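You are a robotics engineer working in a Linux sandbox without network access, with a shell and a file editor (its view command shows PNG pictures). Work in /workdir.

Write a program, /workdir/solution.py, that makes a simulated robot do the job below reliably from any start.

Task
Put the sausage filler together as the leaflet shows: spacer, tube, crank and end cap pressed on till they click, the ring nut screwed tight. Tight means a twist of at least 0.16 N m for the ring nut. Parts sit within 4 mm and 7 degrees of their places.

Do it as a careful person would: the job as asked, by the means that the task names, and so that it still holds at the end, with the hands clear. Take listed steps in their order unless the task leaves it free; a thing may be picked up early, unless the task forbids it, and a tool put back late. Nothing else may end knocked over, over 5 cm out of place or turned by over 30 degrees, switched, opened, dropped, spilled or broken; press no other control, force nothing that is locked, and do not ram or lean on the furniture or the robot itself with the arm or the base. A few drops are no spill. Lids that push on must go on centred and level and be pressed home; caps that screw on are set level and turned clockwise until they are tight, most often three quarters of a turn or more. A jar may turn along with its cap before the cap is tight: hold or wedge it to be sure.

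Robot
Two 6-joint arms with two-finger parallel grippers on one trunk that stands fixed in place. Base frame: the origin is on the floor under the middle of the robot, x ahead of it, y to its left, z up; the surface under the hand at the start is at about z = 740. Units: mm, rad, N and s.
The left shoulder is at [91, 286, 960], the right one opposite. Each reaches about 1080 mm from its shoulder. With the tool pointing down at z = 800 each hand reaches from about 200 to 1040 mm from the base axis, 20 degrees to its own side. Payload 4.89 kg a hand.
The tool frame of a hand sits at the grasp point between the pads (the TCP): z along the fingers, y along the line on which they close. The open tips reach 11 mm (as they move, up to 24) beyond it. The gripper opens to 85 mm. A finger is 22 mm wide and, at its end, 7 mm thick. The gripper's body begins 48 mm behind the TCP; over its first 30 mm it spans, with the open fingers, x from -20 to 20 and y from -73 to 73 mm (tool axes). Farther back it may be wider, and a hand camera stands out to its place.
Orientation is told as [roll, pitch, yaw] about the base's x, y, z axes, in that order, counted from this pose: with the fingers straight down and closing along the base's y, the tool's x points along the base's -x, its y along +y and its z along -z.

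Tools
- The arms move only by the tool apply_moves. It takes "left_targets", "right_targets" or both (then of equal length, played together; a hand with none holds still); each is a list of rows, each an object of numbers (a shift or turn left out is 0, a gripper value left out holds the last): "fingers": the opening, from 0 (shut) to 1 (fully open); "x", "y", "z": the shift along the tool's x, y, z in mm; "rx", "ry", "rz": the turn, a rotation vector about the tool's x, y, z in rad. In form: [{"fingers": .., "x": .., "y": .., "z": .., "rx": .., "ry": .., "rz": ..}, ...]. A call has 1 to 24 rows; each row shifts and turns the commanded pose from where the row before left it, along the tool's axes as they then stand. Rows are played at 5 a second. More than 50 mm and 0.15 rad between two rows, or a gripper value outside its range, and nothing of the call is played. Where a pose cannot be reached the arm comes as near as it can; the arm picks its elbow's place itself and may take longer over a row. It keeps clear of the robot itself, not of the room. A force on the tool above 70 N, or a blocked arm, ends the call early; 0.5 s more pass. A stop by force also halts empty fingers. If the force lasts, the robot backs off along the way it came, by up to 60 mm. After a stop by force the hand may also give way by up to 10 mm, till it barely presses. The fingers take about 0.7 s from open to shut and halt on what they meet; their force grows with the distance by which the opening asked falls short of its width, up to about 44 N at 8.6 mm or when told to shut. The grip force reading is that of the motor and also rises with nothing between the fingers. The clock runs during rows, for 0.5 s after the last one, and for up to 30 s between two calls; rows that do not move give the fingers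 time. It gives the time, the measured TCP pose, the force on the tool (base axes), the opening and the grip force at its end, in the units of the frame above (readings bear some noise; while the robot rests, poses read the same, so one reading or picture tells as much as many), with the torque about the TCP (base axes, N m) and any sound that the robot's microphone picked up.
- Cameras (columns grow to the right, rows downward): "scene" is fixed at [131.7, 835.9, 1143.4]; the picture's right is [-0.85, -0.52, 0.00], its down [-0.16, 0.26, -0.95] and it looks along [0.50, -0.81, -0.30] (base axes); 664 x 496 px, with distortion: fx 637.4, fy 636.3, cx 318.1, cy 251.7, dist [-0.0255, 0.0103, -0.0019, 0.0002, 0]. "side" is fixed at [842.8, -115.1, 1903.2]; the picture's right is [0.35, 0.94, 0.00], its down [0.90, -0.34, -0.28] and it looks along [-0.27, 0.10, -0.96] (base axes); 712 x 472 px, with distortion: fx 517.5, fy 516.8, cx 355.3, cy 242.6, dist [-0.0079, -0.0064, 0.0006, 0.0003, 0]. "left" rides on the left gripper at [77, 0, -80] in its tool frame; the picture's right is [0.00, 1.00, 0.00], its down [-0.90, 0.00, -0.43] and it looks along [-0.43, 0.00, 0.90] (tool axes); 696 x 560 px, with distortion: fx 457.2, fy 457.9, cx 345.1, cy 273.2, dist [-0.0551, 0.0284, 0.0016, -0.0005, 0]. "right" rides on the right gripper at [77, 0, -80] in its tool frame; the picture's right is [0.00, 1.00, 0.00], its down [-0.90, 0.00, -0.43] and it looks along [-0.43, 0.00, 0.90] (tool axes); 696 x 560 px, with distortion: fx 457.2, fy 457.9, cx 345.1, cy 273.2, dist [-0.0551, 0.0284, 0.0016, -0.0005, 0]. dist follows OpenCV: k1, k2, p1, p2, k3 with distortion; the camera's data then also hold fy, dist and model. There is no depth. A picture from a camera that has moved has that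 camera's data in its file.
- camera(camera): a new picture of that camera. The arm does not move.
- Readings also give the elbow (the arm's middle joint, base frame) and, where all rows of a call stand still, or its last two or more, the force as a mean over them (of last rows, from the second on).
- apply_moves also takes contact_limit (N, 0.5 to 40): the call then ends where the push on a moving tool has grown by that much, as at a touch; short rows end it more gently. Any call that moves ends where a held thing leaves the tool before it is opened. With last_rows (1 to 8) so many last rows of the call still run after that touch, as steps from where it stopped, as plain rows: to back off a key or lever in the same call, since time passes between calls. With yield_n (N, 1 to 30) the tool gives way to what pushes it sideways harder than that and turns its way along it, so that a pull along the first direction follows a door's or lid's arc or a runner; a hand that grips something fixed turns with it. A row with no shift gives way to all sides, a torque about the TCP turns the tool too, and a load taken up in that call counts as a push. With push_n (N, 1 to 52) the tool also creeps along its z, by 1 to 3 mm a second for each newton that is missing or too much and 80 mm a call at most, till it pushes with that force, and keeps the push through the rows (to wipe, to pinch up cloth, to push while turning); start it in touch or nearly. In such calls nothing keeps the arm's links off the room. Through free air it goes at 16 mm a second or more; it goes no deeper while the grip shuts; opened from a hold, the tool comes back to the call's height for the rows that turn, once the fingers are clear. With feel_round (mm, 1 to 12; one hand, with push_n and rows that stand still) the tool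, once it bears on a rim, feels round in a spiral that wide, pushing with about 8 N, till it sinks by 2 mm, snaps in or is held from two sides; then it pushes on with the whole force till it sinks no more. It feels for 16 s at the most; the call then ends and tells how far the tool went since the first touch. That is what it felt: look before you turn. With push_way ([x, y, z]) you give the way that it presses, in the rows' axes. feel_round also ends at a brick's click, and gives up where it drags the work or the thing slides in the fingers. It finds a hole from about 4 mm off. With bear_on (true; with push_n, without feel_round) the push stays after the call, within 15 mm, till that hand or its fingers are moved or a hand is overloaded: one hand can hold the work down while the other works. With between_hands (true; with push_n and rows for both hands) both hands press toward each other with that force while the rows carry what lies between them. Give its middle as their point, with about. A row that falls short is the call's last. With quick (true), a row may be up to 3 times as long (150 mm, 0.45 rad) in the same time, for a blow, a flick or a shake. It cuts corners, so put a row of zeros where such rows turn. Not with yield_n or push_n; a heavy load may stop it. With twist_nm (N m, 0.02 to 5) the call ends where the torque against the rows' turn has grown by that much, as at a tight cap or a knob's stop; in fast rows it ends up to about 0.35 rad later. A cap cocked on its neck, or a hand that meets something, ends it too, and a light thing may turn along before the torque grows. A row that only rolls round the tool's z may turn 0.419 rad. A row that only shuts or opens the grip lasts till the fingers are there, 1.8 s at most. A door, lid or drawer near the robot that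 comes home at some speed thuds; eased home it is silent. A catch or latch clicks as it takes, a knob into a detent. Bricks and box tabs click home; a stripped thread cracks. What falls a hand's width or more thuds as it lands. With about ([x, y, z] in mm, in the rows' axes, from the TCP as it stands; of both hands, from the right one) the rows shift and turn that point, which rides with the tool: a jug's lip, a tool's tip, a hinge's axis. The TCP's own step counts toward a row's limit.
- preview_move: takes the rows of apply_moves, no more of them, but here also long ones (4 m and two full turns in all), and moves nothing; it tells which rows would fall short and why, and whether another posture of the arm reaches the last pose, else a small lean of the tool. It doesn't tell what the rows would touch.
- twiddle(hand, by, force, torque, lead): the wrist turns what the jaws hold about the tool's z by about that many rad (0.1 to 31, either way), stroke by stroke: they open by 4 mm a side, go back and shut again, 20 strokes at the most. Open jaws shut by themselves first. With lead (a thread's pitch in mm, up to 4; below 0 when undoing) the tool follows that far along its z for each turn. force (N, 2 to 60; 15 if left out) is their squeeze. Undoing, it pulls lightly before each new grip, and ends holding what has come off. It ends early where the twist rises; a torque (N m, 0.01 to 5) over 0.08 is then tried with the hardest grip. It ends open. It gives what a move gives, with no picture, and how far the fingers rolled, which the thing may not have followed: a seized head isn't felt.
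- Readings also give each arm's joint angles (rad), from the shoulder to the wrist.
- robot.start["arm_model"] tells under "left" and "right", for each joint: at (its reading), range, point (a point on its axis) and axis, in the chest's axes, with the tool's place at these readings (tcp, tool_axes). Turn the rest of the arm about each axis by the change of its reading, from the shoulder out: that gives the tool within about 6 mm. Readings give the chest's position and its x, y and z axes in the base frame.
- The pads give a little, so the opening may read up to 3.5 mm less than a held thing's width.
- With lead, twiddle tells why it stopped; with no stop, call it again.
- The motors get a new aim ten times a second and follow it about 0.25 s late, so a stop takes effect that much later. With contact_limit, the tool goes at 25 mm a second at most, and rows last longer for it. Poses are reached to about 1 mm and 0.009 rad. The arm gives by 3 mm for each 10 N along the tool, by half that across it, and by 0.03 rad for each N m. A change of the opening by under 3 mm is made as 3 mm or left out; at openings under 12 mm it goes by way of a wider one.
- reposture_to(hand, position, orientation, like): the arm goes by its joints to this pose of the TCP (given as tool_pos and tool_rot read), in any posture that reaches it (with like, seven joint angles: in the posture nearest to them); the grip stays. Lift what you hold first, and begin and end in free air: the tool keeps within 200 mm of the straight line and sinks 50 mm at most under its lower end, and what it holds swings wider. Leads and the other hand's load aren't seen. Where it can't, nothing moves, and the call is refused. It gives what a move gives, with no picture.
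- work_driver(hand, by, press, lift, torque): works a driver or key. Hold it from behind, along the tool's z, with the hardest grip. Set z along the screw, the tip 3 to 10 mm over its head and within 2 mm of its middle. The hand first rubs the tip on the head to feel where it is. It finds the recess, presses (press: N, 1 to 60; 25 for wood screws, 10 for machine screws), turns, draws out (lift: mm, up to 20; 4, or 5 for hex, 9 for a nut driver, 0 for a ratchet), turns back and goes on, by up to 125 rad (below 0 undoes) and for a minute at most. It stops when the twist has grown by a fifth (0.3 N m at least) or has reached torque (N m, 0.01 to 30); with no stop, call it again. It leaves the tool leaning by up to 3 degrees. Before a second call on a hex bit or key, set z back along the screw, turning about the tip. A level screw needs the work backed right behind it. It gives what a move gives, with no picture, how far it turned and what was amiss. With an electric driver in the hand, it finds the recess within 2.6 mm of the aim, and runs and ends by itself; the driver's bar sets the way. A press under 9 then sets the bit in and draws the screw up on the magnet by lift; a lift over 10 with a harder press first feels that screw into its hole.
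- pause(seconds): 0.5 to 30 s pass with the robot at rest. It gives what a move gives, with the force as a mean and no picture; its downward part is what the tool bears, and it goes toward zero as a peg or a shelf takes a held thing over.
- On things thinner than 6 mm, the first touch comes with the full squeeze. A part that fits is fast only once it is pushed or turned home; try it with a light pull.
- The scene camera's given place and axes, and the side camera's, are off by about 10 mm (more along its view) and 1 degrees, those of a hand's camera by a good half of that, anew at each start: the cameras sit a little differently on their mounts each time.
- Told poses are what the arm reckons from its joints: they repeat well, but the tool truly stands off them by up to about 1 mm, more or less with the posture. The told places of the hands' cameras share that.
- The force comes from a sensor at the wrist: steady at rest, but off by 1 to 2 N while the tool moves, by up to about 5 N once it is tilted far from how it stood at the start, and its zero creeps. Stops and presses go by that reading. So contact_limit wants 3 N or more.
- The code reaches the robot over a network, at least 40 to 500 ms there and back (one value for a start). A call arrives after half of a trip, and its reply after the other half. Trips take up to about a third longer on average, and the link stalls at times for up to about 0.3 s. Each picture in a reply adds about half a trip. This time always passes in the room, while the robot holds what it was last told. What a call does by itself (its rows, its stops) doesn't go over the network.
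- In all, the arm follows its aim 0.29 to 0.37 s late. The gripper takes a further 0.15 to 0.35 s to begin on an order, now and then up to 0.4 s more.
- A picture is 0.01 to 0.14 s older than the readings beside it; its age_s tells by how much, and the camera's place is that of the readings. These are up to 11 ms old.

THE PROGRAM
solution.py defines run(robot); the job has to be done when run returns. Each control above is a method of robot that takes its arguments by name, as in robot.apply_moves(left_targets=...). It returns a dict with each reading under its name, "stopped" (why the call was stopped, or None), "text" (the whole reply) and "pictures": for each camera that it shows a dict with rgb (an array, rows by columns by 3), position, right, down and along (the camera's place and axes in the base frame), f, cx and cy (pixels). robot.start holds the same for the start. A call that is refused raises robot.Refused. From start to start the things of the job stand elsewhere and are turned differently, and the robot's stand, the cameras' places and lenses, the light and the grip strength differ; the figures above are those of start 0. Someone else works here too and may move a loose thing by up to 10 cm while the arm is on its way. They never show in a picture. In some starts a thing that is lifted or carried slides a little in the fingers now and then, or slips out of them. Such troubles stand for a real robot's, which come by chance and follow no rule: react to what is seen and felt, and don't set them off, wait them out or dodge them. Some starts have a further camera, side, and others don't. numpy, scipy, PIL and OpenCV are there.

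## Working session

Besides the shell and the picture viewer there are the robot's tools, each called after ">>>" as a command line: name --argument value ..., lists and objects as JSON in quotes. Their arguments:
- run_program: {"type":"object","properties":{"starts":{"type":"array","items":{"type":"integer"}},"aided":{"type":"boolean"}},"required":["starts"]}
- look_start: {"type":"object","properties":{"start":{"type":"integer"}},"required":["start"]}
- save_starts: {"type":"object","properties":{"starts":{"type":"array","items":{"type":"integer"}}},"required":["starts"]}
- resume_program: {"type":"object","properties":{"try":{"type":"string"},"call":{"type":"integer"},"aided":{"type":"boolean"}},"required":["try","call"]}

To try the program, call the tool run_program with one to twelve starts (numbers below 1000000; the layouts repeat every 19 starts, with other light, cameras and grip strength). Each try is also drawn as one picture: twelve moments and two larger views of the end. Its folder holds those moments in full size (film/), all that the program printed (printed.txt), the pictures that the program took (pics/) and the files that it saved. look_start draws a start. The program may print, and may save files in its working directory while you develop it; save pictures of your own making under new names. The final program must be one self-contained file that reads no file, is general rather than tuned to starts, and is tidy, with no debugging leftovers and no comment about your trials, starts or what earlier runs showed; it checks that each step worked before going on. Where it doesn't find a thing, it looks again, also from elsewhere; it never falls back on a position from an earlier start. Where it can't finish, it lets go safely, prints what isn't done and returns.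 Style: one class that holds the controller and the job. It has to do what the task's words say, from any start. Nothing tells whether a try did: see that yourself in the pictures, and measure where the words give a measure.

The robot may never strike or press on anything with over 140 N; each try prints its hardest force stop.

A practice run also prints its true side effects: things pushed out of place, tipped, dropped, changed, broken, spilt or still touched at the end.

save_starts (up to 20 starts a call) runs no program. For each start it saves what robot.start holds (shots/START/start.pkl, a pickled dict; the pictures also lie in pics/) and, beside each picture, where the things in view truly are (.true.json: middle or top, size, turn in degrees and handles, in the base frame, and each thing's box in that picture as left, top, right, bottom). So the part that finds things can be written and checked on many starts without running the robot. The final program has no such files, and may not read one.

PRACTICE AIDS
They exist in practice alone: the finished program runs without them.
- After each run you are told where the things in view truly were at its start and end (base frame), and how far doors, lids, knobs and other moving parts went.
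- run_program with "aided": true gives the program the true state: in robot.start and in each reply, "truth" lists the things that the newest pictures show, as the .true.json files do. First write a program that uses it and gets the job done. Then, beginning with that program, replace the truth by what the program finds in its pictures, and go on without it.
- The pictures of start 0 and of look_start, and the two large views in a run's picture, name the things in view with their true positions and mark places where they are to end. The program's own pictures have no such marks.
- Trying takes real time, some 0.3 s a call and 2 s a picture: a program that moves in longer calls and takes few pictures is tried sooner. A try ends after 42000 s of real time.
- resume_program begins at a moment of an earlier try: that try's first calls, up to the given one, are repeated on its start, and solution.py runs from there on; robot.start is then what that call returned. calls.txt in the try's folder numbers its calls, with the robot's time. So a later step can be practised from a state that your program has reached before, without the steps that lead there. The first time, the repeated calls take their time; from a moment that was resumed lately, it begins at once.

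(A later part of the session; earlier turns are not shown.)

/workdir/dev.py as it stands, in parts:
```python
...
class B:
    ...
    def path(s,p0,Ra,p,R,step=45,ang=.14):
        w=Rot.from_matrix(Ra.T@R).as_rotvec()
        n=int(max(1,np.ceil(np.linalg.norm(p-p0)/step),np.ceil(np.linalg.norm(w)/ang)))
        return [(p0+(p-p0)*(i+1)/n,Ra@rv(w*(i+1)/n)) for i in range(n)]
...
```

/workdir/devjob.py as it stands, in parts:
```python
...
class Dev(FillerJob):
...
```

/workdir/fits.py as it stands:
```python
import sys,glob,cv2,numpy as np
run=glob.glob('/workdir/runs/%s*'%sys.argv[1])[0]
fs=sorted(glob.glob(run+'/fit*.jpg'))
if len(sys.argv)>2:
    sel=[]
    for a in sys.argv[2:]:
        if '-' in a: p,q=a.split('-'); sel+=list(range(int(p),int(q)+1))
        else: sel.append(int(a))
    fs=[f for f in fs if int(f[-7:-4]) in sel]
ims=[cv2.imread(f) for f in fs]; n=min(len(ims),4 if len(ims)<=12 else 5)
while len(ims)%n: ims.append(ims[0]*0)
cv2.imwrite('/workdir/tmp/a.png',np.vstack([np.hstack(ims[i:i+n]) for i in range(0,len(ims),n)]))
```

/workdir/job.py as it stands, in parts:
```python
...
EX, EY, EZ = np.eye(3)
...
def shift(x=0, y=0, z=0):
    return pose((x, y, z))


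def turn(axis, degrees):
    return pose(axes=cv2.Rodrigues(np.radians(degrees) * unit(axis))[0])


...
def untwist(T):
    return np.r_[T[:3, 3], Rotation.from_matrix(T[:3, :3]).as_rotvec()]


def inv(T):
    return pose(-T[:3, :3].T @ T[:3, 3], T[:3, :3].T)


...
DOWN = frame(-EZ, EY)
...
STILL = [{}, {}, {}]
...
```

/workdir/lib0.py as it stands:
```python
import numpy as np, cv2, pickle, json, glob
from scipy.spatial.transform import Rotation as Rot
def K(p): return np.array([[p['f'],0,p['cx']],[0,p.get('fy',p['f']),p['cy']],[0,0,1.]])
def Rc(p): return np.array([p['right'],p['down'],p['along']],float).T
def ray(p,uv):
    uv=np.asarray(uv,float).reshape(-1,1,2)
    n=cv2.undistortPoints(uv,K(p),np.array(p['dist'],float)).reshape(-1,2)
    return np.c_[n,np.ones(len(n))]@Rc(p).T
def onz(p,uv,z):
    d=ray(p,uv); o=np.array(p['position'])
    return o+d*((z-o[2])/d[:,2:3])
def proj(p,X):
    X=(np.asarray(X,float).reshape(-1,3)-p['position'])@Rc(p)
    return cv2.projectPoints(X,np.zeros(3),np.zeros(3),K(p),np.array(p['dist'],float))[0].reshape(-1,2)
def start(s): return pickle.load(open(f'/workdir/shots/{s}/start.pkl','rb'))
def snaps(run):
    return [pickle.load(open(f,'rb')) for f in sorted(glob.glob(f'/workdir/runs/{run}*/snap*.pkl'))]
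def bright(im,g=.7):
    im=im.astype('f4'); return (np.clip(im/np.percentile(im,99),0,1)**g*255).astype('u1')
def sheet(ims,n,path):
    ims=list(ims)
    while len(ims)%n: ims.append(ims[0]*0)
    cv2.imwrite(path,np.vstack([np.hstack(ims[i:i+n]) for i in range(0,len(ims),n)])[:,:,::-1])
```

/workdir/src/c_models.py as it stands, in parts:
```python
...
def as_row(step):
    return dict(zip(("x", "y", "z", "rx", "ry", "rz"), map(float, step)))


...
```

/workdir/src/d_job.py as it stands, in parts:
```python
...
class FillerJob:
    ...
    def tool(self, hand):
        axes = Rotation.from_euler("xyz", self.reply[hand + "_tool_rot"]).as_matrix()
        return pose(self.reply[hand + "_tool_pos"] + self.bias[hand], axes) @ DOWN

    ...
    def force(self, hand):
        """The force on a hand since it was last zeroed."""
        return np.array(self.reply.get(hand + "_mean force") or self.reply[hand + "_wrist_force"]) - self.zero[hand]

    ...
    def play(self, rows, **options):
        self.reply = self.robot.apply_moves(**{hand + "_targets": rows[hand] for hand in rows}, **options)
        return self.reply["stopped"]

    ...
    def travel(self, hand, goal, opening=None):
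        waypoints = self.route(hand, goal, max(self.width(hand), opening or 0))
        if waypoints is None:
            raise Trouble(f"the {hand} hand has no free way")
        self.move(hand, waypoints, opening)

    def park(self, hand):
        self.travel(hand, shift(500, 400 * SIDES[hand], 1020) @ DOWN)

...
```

```bash
cd /workdir && sed -n '/saved stand/,$p' runs/007_start8/printed.txt | cut -c1-220; python fits.py 007 19-40
```

```text
== saved stand call 45 t 87.0
  fit015 barrel share 0.85 d [ 0.05 -0.46 -0.15] [ 0.17  0.05 -1.6 ] mid [ 797.05 -324.46  807.85] 0.1s
  fit016 barrel share 0.81 d [-0.   -0.11 -0.02] [ 0.05 -0.06  0.03] mid [ 797.04 -324.57  807.83] 0.2s
  fit017 barrel share 0.74 d [-0.17 -0.14 -0.55] [ 0.09 -0.13 -0.09] mid [654.9  -34.87 962.01] 0.1s
  fit018 filler share 0.86 d [-0.46 -0.69 -0.79] [-0.09  0.03 -0.1 ] mid [618.95 -30.13 788.99] 0.2s
  #63 t122.0 r 19 {'contact_limit': 6} [618.7, -37.9, 926.4] F [0.6, 0.0, -1.6] T [0.04, 0.03, 0.01] w 40.0 stopped in row 19 (right hand): CONTACT 
gap 1.5633066328557277
  #64 t123.8 r 1  [618.7, -38.0, 926.4] F [0.1, -0.2, -0.41] T [0.01, 0.0, 0.01] w 64.3  
  #65 t125.3 r 3  [618.9, -38.0, 971.3] F [0.0, -0.2, 0.0] T [0.03, 0.0, 0.0] w 64.3  
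  fit019 filler share 0.83 d [-0.14 -0.34 -0.36] [-0.12 -0.04 -0.11] mid [619.45 -34.34 875.18] 0.2s
[[  1.    -0.     0.     4.13]
 [  0.     1.    -0.01   0.55]
 [ -0.     0.01   1.   130.06]
 [  0.     0.     0.     1.  ]]
  truth barrel [619.0, -34.0, 875.0] yaw -89.0 tilt 90 [811.0, 938.0]
  truth stand [619.0, -30.0, 790.0] yaw -90.0 tilt 0 [740.0, 840.0]
  #67 t129.1 r 11  [500.0, -399.1, 1020.6] F [0.0, 0.5, -0.1] T [-0.06, -0.01, 0.0] w 64.3  
== saved barrel call 67 t 129.1
  #68 t132.4 l 11  [551.6, 139.3, 840.3] F [-1.7, 0.6, 2.1] T [-0.16, 0.09, -0.07] w 85.1  
  fit020 lock pin share 0.75 d [-3.16 -1.42  1.46] [-0.02 -0.27  0.68] mid [601.84 162.58 764.46] 0.1s
  #70 t135.4 l 4  [568.6, 147.9, 808.4] F [-1.39, 0.44, 2.43] T [-0.2, 0.12, -0.07] w 32.3  
  fit021 lock pin share 0.77 d [-1.26 -0.33  0.91] [ 0.01  0.31 -0.06] mid [600.58 162.25 765.37] 0.1s
  #72 t138.3 l 7 {'contact_limit': 7} [583.1, 155.2, 786.3] F [-1.9, 0.4, 2.5] T [-0.17, 0.1, -0.07] w 32.0  
  #73 t140.1 l 4  [582.8, 156.4, 786.7] F [-1.51, 0.21, 2.44] T [-0.12, 0.13, -0.01] w 32.0  
  #74 t141.8 l 4  [583.8, 155.3, 785.2] F [-1.44, 0.22, 2.27] T [-0.15, 0.12, -0.05] w 32.0  
  #75 t143.6 l 4  [582.7, 156.2, 785.5] F [-1.41, 0.8, 2.09] T [-0.19, 0.1, -0.06] w 32.0  
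  #76 t149.5 l 1  [582.5, 155.4, 787.2] F [-1.82, -1.0, 4.96] T [-0.19, 0.18, -0.04] w 23.2  
  #77 t151.2 l 4  [582.4, 156.2, 831.3] F [-1.3, 1.0, 2.1] T [-0.22, 0.1, -0.1] w 0.0  
  #78 t154.8 l 12  [536.7, -54.5, 887.8] F [-1.8, 0.6, 1.8] T [-0.18, 0.05, -0.1] w 0.0  
  fit022 lock pin share 0.30 d [4.04 0.94 1.16] [ 0.23 -1.32  0.4 ] mid [551.28 -45.24 865.22] 0.1s
Traceback (most recent call last):
  File "solution.py", line 14, in run
    j.fetch(n); at=j.offer(n); j.save('offered '+n)
                   ~~~~~~~^^^
  File "/workdir/job.py", line 882, in offer
    self.sight_load(hand, view)
    ~~~~~~~~~~~~~~~^^^^^^^^^^^^
  File "/workdir/job.py", line 758, in sight_load
    raise Trouble(f"the {load.name} has shifted in the fingers")
job.Trouble: the lock pin has shifted in the fingers
```

View /workdir/tmp/a.png

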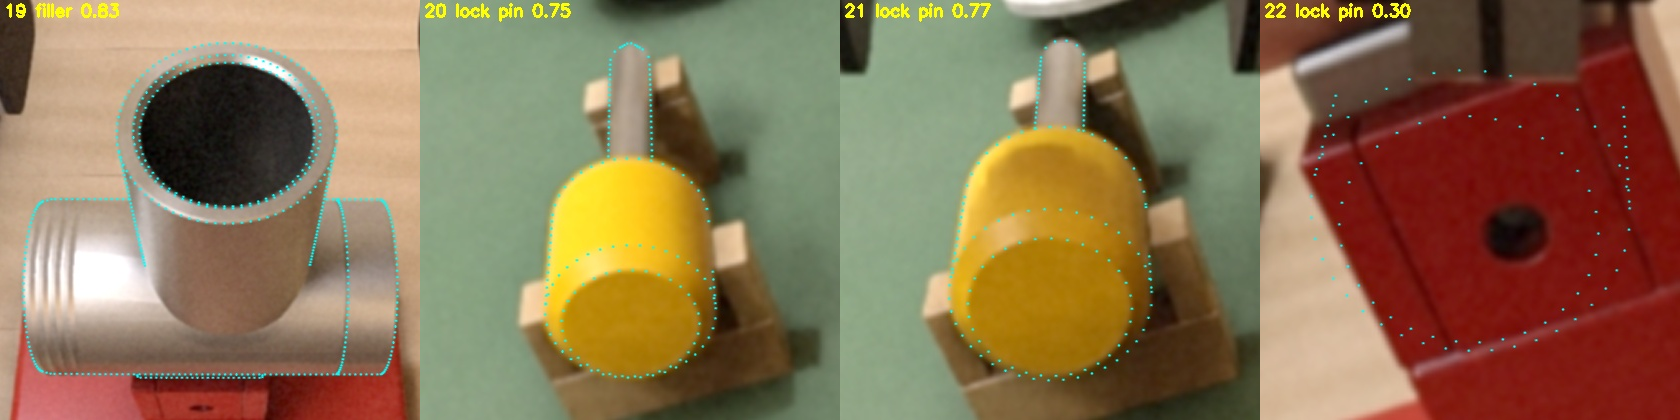

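```bash
cd /workdir && head -32 runs/005_start8/printed.txt | cut -c1-110; cat > solution.py <<'E'
import sys; sys.path.insert(0,'/workdir')
from devjob import *
def run(robot):
    j=Dev(robot); h='left'; j.park('right')
    T=shift(650,80,960)@turn(EX,-44)@turn(EZ,-90)@DOWN; print(T)
    j.travel(h,T); j.play({h:STILL}); T0=j.tool(h); aim=np.zeros(3); R=T0[:3,:3]
    def step(d,n=1,still=2,**k):
        nonlocal aim
        d=np.array(d,float); aim=aim+d
        j.play({h:[as_row(d@R/n)]*n+[{}]*still},**k); e=untwist(j.tool(h)@inv(T0))
        print(d,'aim',aim,'err',j.tool(h)[:3,3]-T0[:3,3]-aim,np.degrees(e[3:]),'F',j.force(h))
    print('along -y'); [step((0,-8,0),2) for i in range(5)]
    print('wait'); [step((0,0,0)) for i in range(2)]
    print('along +y'); [step((0,8,0),2) for i in range(5)]
    print('along -y with lateral'); [step(d,2) for d in ((0,-8,0),(0,-8,0),(.7,-8,0),(0,-8,.7),(-.7,-8,-.7))]
    print('small x'); [step((.4,0,0)) for i in range(5)]; [step((-.4,0,0)) for i in range(5)]
    print('small z'); [step((0,0,.4)) for i in range(5)]; [step((0,0,-.4)) for i in range(5)]
    print('no still'); [step((0,8,0),4,0) for i in range(3)]; [step((0,-8,0),4,0) for i in range(3)]
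    print('limit'); [step((0,-8,0),4,0,contact_limit=6) for i in range(3)]
    print('down'); [step((0,0,-8),4,0) for i in range(4)]
E
```

```text
2.2 left [519.5, 480.2, 1080.2] [-0.005, -0.004, -0.001] err [-0.5  0.2  0.2] F [-0.3, -0.3, -0.1] T [0.03, -0
4.4 right [539.9, -100.2, 899.4] [-0.002, 0.002, 0.0] err [-0.1 -0.2 -0.6] F [-0.2, -0.4, 0.0] T [0.06, -0.05,
zero
5.5 right [540.2, -100.3, 899.4] [0.0, 0.0, 0.0] err None F [-0.1, -0.7, 0.2] T [0.1, -0.06, 0.02] w 85.1 0.0 
6.7 right [540.2, -100.3, 899.4] [0.0, 0.0, 0.0] err None F [-0.3, -0.7, 0.3] T [0.1, -0.07, 0.01] w 85.1 0.2 
7.8 right [540.2, -100.3, 899.4] [0.0, 0.0, 0.0] err None F [-0.4, -0.9, 0.1] T [0.14, -0.09, 0.02] w 85.1 0.0
small
8.9 right [540.2, -100.3, 899.4] [0.0, 0.0, 0.0] err None F [-0.3, -0.9, 0.1] T [0.12, -0.08, 0.02] w 85.1 0.2
10.0 right [539.9, -99.2, 899.4] [0.0, 0.0, 0.0] err None F [-0.4, -0.8, 0.2] T [0.13, -0.08, 0.01] w 85.1 0.0
11.2 right [539.9, -99.2, 899.4] [0.0, 0.0, 0.0] err None F [-0.6, -1.0, -0.1] T [0.15, -0.13, 0.02] w 85.1 0.
12.3 right [539.9, -99.2, 899.4] [0.0, 0.0, 0.0] err None F [-0.3, -1.3, 0.1] T [0.18, -0.07, 0.01] w 85.1 0.1
13.4 right [539.9, -99.2, 899.4] [0.0, 0.0, 0.0] err None F [-0.3, -1.2, 0.4] T [0.19, -0.08, 0.02] w 85.1 0.0
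14.5 right [540.0, -98.3, 899.2] [0.0, 0.0, 0.0] err None F [-0.1, -1.4, 0.2] T [0.23, -0.05, 0.02] w 85.1 0.1
small back
15.7 right [539.9, -98.4, 899.2] [0.0, 0.0, 0.0] err None F [-0.1, -1.3, -0.1] T [0.21, -0.07, 0.01] w 85.1 0.
16.8 right [539.9, -99.2, 899.4] [0.0, 0.0, 0.0] err None F [0.0, -0.9, -0.1] T [0.13, -0.04, 0.02] w 85.1 0.0
17.9 right [539.9, -99.1, 899.4] [0.0, 0.0, 0.0] err None F [-0.1, -0.7, 0.0] T [0.11, -0.04, 0.01] w 85.1 0.1
19.1 right [539.9, -99.1, 899.4] [0.0, 0.0, 0.0] err None F [-0.4, -0.7, -0.2] T [0.11, -0.09, 0.0] w 85.1 0.1
big
20.7 right [540.5, -234.9, 899.8] [0.003, -0.002, 0.0] err None F [0.1, -0.5, 0.3] T [0.07, 0.02, 0.01] w 85.1
22.4 right [539.7, -99.2, 899.6] [-0.002, 0.0, 0.0] err None F [0.7, -1.2, -0.7] T [0.19, 0.07, 0.01] w 85.1 0
23.9 right [540.6, -234.6, 899.6] [0.003, -0.002, 0.0] err None F [0.0, -0.4, 0.0] T [0.08, 0.0, 0.0] w 85.1 0
26.3 right [540.3, -100.4, 899.8] [0.0, 0.0, 0.0] err None F [0.7, -0.5, 0.1] T [0.09, 0.07, -0.01] w 85.1 0.1
28.8 right [540.5, -234.4, 900.1] [0.0, 0.0, 0.0] err None F [0.5, 0.3, -0.4] T [-0.03, 0.06, 0.0] w 85.1 0.0 
30.4 right [540.4, -98.7, 899.8] [-0.002, 0.0, 0.0] err None F [0.2, -1.1, 0.4] T [0.16, 0.02, 0.0] w 85.1 0.1
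turn+shift
31.6 right [500.4, -98.9, 899.3] [0.001, -0.002, -0.138] err None F [0.6, -0.2, -0.1] T [0.04, 0.09, 0.01] w 8
32.7 right [500.9, -98.9, 899.5] [0.001, 0.0, -0.002] err None F [0.4, -0.4, 0.0] T [0.07, 0.04, -0.01] w 85.1
34.0 right [540.5, -99.3, 899.9] [0.0, 0.002, -0.004] err None F [-0.3, 0.3, -0.5] T [-0.03, -0.03, -0.02] w 8
35.8 right [560.6, -190.1, 799.3] [0.0, -0.002, 0.005] err [ 0.6 -0.1 -0.7] F [0.0, -0.4, 0.3] T [0.07, 0.0, 0
36.9 right [560.6, -189.7, 799.3] [0.0, 0.0, 0.005] err None F [0.1, -0.6, 0.9] T [0.09, 0.0, 0.0] w 85.1 0.1 
40.5 right [560.8, -189.6, 750.7] [0.0, 0.0, 0.005] err [ 0.8  0.4 10.7] F [-0.1, -0.3, 2.0] T [0.07, -0.06, 0
```

>>> run_program --starts '[8]'

```text
start 8: the program ran to its end; ended at 90 s after 53 calls; force stops 0; side effects: none; picture: runs/008_start8/film.png
truly, at the start (base frame, mm): filler stand middle [673.0, -73.0, 790.0], turned -164.0 degrees; filler barrel middle [797.0, -324.0, 807.0], turned -87.0 degrees; lock pin middle [605.0, 164.0, 763.0], turned -93.0 degrees; feed auger middle [805.0, 206.0, 767.0], turned -3.0 degrees; thrust collar middle [572.0, -363.0, 749.0], turned -102.0 degrees; feed hopper middle [796.0, -463.0, 768.0], turned -162.0 degrees; meat pusher middle [686.0, -462.0, 789.0], turned 125.0 degrees; star spacer middle [687.0, 289.0, 752.0], turned -37.0 degrees; sausage tube middle [703.0, 155.0, 782.0], turned -93.0 degrees; ring nut middle [575.0, 291.0, 759.0], turned -175.0 degrees; hand crank middle [683.0, -359.0, 774.0], turned -89.0 degrees; end cap middle [647.0, -562.0, 749.0], turned 48.0 degrees; green tray middle [701.0, 220.0, 754.0], turned -93.0 degrees; orange tray middle [708.0, -382.0, 755.0], turned -89.0 degrees
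truly, at the end (base frame, mm): filler stand middle [673.0, -73.0, 790.0], turned -164.0 degrees; filler barrel middle [797.0, -324.0, 807.0], turned -87.0 degrees; lock pin middle [605.0, 164.0, 763.0], turned -93.0 degrees; feed auger middle [805.0, 206.0, 767.0], turned -3.0 degrees; thrust collar middle [572.0, -363.0, 749.0], turned -102.0 degrees; feed hopper middle [796.0, -463.0, 768.0], turned -162.0 degrees; meat pusher middle [686.0, -462.0, 789.0], turned 125.0 degrees; star spacer middle [687.0, 289.0, 752.0], turned -37.0 degrees; sausage tube middle [703.0, 155.0, 782.0], turned -93.0 degrees; ring nut middle [575.0, 291.0, 759.0], turned -175.0 degrees; hand crank middle [683.0, -359.0, 774.0], turned -89.0 degrees; end cap middle [647.0, -562.0, 749.0], turned 48.0 degrees; green tray middle [701.0, 220.0, 754.0], turned -93.0 degrees; orange tray middle [708.0, -382.0, 755.0], turned -89.0 degrees; sausage filler leaflet middle [1002.0, -181.0, 873.0], turned -90.0 degrees
1]
[-0.4  0.   0. ] aim [  1.2 -40.    0. ] err [ 0.5 -0.1 -0.1] [0. 0. 0.] F [ 0.31 -1.49 -2.05]
[-0.4  0.   0. ] aim [  0.8 -40.    0. ] err [ 0.1  0.2 -0.7] [0. 0. 0.] F [ 0.22 -1.12 -1.88]
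[-0.4  0.   0. ] aim [  0.4 -40.    0. ] err [ 0.5  0.2 -0.8] [0. 0. 0.] F [ 0.22 -1.   -1.81]
[-0.4  0.   0. ] aim [  0. -40.   0.] err [-0.   0.1 -0.7] [0. 0. 0.] F [ 0.4  -1.07 -1.4 ]
small z
[0.  0.  0.4] aim [  0.  -40.    0.4] err [ 0.1 -0.2  0.1] [0. 0. 0.] F [ 0.36 -1.06 -1.64]
[0.  0.  0.4] aim [  0.  -40.    0.8] err [ 0.1 -0.2 -0.3] [0. 0. 0.] F [ 0.34 -1.04 -1.64]
[0.  0.  0.4] aim [  0.  -40.    1.2] err [ 0.1 -0.2 -0.7] [0. 0. 0.] F [ 0.37 -1.03 -1.68]
[0.  0.  0.4] aim [  0.  -40.    1.6] err [-0.  -0.1 -0.2] [0. 0. 0.] F [ 0.56 -1.07 -1.65]
[0.  0.  0.4] aim [  0. -40.   2.] err [-0.1 -0.1 -0.7] [0. 0. 0.] F [ 0.49 -1.07 -1.67]
[ 0.   0.  -0.4] aim [  0.  -40.    1.6] err [-0.  -0.1 -0.3] [0. 0. 0.] F [ 0.52 -1.05 -1.67]
[ 0.   0.  -0.4] aim [  0.  -40.    1.2] err [-0.1 -0.1  0.1] [0. 0. 0.] F [ 0.54 -1.05 -1.67]
[ 0.   0.  -0.4] aim [  0.  -40.    0.8] err [-0.  -0.2 -0.4] [0. 0. 0.] F [ 0.53 -1.03 -1.67]
[ 0.   0.  -0.4] aim [  0.  -40.    0.4] err [ 0.1 -0.2  0.1] [0. 0. 0.] F [ 0.52 -1.03 -1.64]
[ 0.   0.  -0.4] aim [  0. -40.   0.] err [-0.  -0.2 -0.8] [0. 0. 0.] F [ 0.5  -1.52 -1.42]
no still
[0. 8. 0.] aim [  0. -32.   0.] err [-0.3 -0.1 -1. ] [0. 0. 0.] F [ 0.5 -1.4 -1.6]
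[0. 8. 0.] aim [  0. -24.   0.] err [-0.2 -0.1 -0.2] [0. 0. 0.] F [ 0.2 -1.5 -0.8]
[0. 8. 0.] aim [  0. -16.   0.] err [ 0.8  0.2 -0.1] [0. 0. 0.] F [ 0.4 -1.3 -1.6]
[ 0. -8.  0.] aim [  0. -24.   0.] err [-0.5 -0.3 -0.4] [ 0.11 -0.    0.  ] F [ 0.6 -1.2 -1.2]
[ 0. -8.  0.] aim [  0. -32.   0.] err [ 0.3  0.  -0.1] [ 0.11 -0.    0.  ] F [ 0.6 -0.7 -1. ]
[ 0. -8.  0.] aim [  0. -40.   0.] err [ 0.6  0.  -1. ] [ 0.11 -0.    0.  ] F [-0.1 -1.1 -1.5]
limit
[ 0. -8.  0.] aim [  0. -48.   0.] err [ 0.2 -0.2 -1.1] [ 0.11 -0.    0.  ] F [-0.2 -0.9 -1.6]
[ 0. -8.  0.] aim [  0. -56.   0.] err [-0.  -0.2 -1.2] [ 0.11 -0.    0.  ] F [ 0.2 -1.3 -1.6]
[ 0. -8.  0.] aim [  0. -64.   0.] err [ 0.3  0.4 -1. ] [ 0.11 -0.    0.  ] F [ 0.  -0.8 -1.5]
down
[ 0.  0. -8.] aim [  0. -64.  -8.] err [ 0.2  0.4 -0.8] [0. 0. 0.] F [-0.1 -1.  -1.3]
[ 0.  0. -8.] aim [  0. -64. -16.] err [ 0.2  0.5 -1. ] [0. 0. 0.] F [ 0.2 -1.1 -1.4]
[ 0.  0. -8.] aim [  0. -64. -24.] err [ 0.3  0.7 -0.3] [0. 0. 0.] F [ 0.2 -1.4 -1.6]
[ 0.  0. -8.] aim [  0. -64. -32.] err [ 0.2  0.5 -1. ] [0. 0. 0.] F [ 0.1 -1.6 -1.3]
```

```bash
cd /workdir && cat runs/008_start8/printed.txt
```

```text
[[ -0.     1.     0.   650.  ]
 [  0.72   0.    -0.69  80.  ]
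 [ -0.69  -0.    -0.72 960.  ]
 [  0.     0.     0.     1.  ]]
along -y
[ 0. -8.  0.] aim [ 0. -8.  0.] err [0.2 0.1 0. ] [0. 0. 0.] F [-0.07 -0.64 -1.73]
[ 0. -8.  0.] aim [  0. -16.   0.] err [ 0.   0.2 -0.8] [0. 0. 0.] F [ 0.47 -1.02 -1.61]
[ 0. -8.  0.] aim [  0. -24.   0.] err [-0.6  0.3 -0.8] [0. 0. 0.] F [-0.12 -0.49 -1.94]
[ 0. -8.  0.] aim [  0. -32.   0.] err [ 0.2 -0.4 -0.3] [0. 0. 0.] F [ 0.32 -1.08 -1.47]
[ 0. -8.  0.] aim [  0. -40.   0.] err [ 0.  -0.2 -0.4] [0. 0. 0.] F [ 0.3  -0.95 -1.53]
wait
[0. 0. 0.] aim [  0. -40.   0.] err [ 0.  -0.2 -0.4] [0. 0. 0.] F [ 0.21 -0.83 -1.58]
[0. 0. 0.] aim [  0. -40.   0.] err [ 0.  -0.2 -0.4] [0. 0. 0.] F [ 0.21 -0.85 -1.58]
along +y
[0. 8. 0.] aim [  0. -32.   0.] err [ 0.  -0.5 -0.4] [0. 0. 0.] F [ 0.05 -1.11 -1.59]
[0. 8. 0.] aim [  0. -24.   0.] err [-0.2 -0.2 -0.3] [0. 0. 0.] F [ 0.02 -0.93 -1.15]
[0. 8. 0.] aim [  0. -16.   0.] err [ 0.4 -0.2 -0.5] [0. 0. 0.] F [ 0.12 -1.09 -1.44]
[0. 8. 0.] aim [ 0. -8.  0.] err [ 0.  -0.2 -0.4] [0. 0. 0.] F [ 0.08 -1.43 -1.49]
[0. 8. 0.] aim [0. 0. 0.] err [-0.3 -0.5 -0.5] [0. 0. 0.] F [-0.23 -1.51 -1.56]
along -y with lateral
[ 0. -8.  0.] aim [ 0. -8.  0.] err [ 0.  -0.3 -0.3] [0. 0. 0.] F [ 0.48 -1.   -1.85]
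[ 0. -8.  0.] aim [  0. -16.   0.] err [-0.3 -0.3 -0.4] [0. 0. 0.] F [ 0.08 -1.24 -1.49]
[ 0.7 -8.   0. ] aim [  0.7 -24.    0. ] err [ 0.2 -0.1 -0.4] [0. 0. 0.] F [ 0.18 -1.46 -2.13]
[ 0.  -8.   0.7] aim [  0.7 -32.    0.7] err [-0.1  0.4 -1. ] [0. 0. 0.] F [-0.22 -0.99 -1.75]
[-0.7 -8.  -0.7] aim [  0. -40.   0.] err [ 0.4  0.1 -0.1] [0. 0. 0.] F [ 0.38 -1.22 -1.55]
small x
[0.4 0.  0. ] aim [  0.4 -40.    0. ] err [-0.   0.1 -0.1] [0. 0. 0.] F [ 0.49 -1.13 -1.57]
[0.4 0.  0. ] aim [  0.8 -40.    0. ] err [-0.4  0.1 -0.1] [0. 0. 0.] F [ 0.46 -1.12 -1.56]
[0.4 0.  0. ] aim [  1.2 -40.    0. ] err [ 0.1  0.2 -0.3] [0. 0. 0.] F [ 0.27 -1.49 -1.42]
[0.4 0.  0. ] aim [  1.6 -40.    0. ] err [-0.3  0.2 -0.3] [0. 0. 0.] F [ 0.24 -1.53 -1.4 ]
[0.4 0.  0. ] aim [  2. -40.   0.] err [ 0.4 -0.6  0. ] [0. 0. 0.] F [-0.1  -1.28 -1.59]
[-0.4  0.   0. ] aim [  1.6 -40.    0. ] err [ 0.7 -0.6  0. ] [0. 0. 0.] F [-0.17 -1.2  -1.61]
[-0.4  0.   0. ] aim [  1.2 -40.    0. ] err [ 0.5 -0.1 -0.1] [0. 0. 0.] F [ 0.31 -1.49 -2.05]
[-0.4  0.   0. ] aim [  0.8 -40.    0. ] err [ 0.1  0.2 -0.7] [0. 0. 0.] F [ 0.22 -1.12 -1.88]
[-0.4  0.   0. ] aim [  0.4 -40.    0. ] err [ 0.5  0.2 -0.8] [0. 0. 0.] F [ 0.22 -1.   -1.81]
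[-0.4  0.   0. ] aim [  0. -40.   0.] err [-0.   0.1 -0.7] [0. 0. 0.] F [ 0.4  -1.07 -1.4 ]
small z
[0.  0.  0.4] aim [  0.  -40.    0.4] err [ 0.1 -0.2  0.1] [0. 0. 0.] F [ 0.36 -1.06 -1.64]
[0.  0.  0.4] aim [  0.  -40.    0.8] err [ 0.1 -0.2 -0.3] [0. 0. 0.] F [ 0.34 -1.04 -1.64]
[0.  0.  0.4] aim [  0.  -40.    1.2] err [ 0.1 -0.2 -0.7] [0. 0. 0.] F [ 0.37 -1.03 -1.68]
[0.  0.  0.4] aim [  0.  -40.    1.6] err [-0.  -0.1 -0.2] [0. 0. 0.] F [ 0.56 -1.07 -1.65]
[0.  0.  0.4] aim [  0. -40.   2.] err [-0.1 -0.1 -0.7] [0. 0. 0.] F [ 0.49 -1.07 -1.67]
[ 0.   0.  -0.4] aim [  0.  -40.    1.6] err [-0.  -0.1 -0.3] [0. 0. 0.] F [ 0.52 -1.05 -1.67]
[ 0.   0.  -0.4] aim [  0.  -40.    1.2] err [-0.1 -0.1  0.1] [0. 0. 0.] F [ 0.54 -1.05 -1.67]
[ 0.   0.  -0.4] aim [  0.  -40.    0.8] err [-0.  -0.2 -0.4] [0. 0. 0.] F [ 0.53 -1.03 -1.67]
[ 0.   0.  -0.4] aim [  0.  -40.    0.4] err [ 0.1 -0.2  0.1] [0. 0. 0.] F [ 0.52 -1.03 -1.64]
[ 0.   0.  -0.4] aim [  0. -40.   0.] err [-0.  -0.2 -0.8] [0. 0. 0.] F [ 0.5  -1.52 -1.42]
no still
[0. 8. 0.] aim [  0. -32.   0.] err [-0.3 -0.1 -1. ] [0. 0. 0.] F [ 0.5 -1.4 -1.6]
[0. 8. 0.] aim [  0. -24.   0.] err [-0.2 -0.1 -0.2] [0. 0. 0.] F [ 0.2 -1.5 -0.8]
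[0. 8. 0.] aim [  0. -16.   0.] err [ 0.8  0.2 -0.1] [0. 0. 0.] F [ 0.4 -1.3 -1.6]
[ 0. -8.  0.] aim [  0. -24.   0.] err [-0.5 -0.3 -0.4] [ 0.11 -0.    0.  ] F [ 0.6 -1.2 -1.2]
[ 0. -8.  0.] aim [  0. -32.   0.] err [ 0.3  0.  -0.1] [ 0.11 -0.    0.  ] F [ 0.6 -0.7 -1. ]
[ 0. -8.  0.] aim [  0. -40.   0.] err [ 0.6  0.  -1. ] [ 0.11 -0.    0.  ] F [-0.1 -1.1 -1.5]
limit
[ 0. -8.  0.] aim [  0. -48.   0.] err [ 0.2 -0.2 -1.1] [ 0.11 -0.    0.  ] F [-0.2 -0.9 -1.6]
[ 0. -8.  0.] aim [  0. -56.   0.] err [-0.  -0.2 -1.2] [ 0.11 -0.    0.  ] F [ 0.2 -1.3 -1.6]
[ 0. -8.  0.] aim [  0. -64.   0.] err [ 0.3  0.4 -1. ] [ 0.11 -0.    0.  ] F [ 0.  -0.8 -1.5]
down
[ 0.  0. -8.] aim [  0. -64.  -8.] err [ 0.2  0.4 -0.8] [0. 0. 0.] F [-0.1 -1.  -1.3]
[ 0.  0. -8.] aim [  0. -64. -16.] err [ 0.2  0.5 -1. ] [0. 0. 0.] F [ 0.2 -1.1 -1.4]
[ 0.  0. -8.] aim [  0. -64. -24.] err [ 0.3  0.7 -0.3] [0. 0. 0.] F [ 0.2 -1.4 -1.6]
[ 0.  0. -8.] aim [  0. -64. -32.] err [ 0.2  0.5 -1. ] [0. 0. 0.] F [ 0.1 -1.6 -1.3]
```

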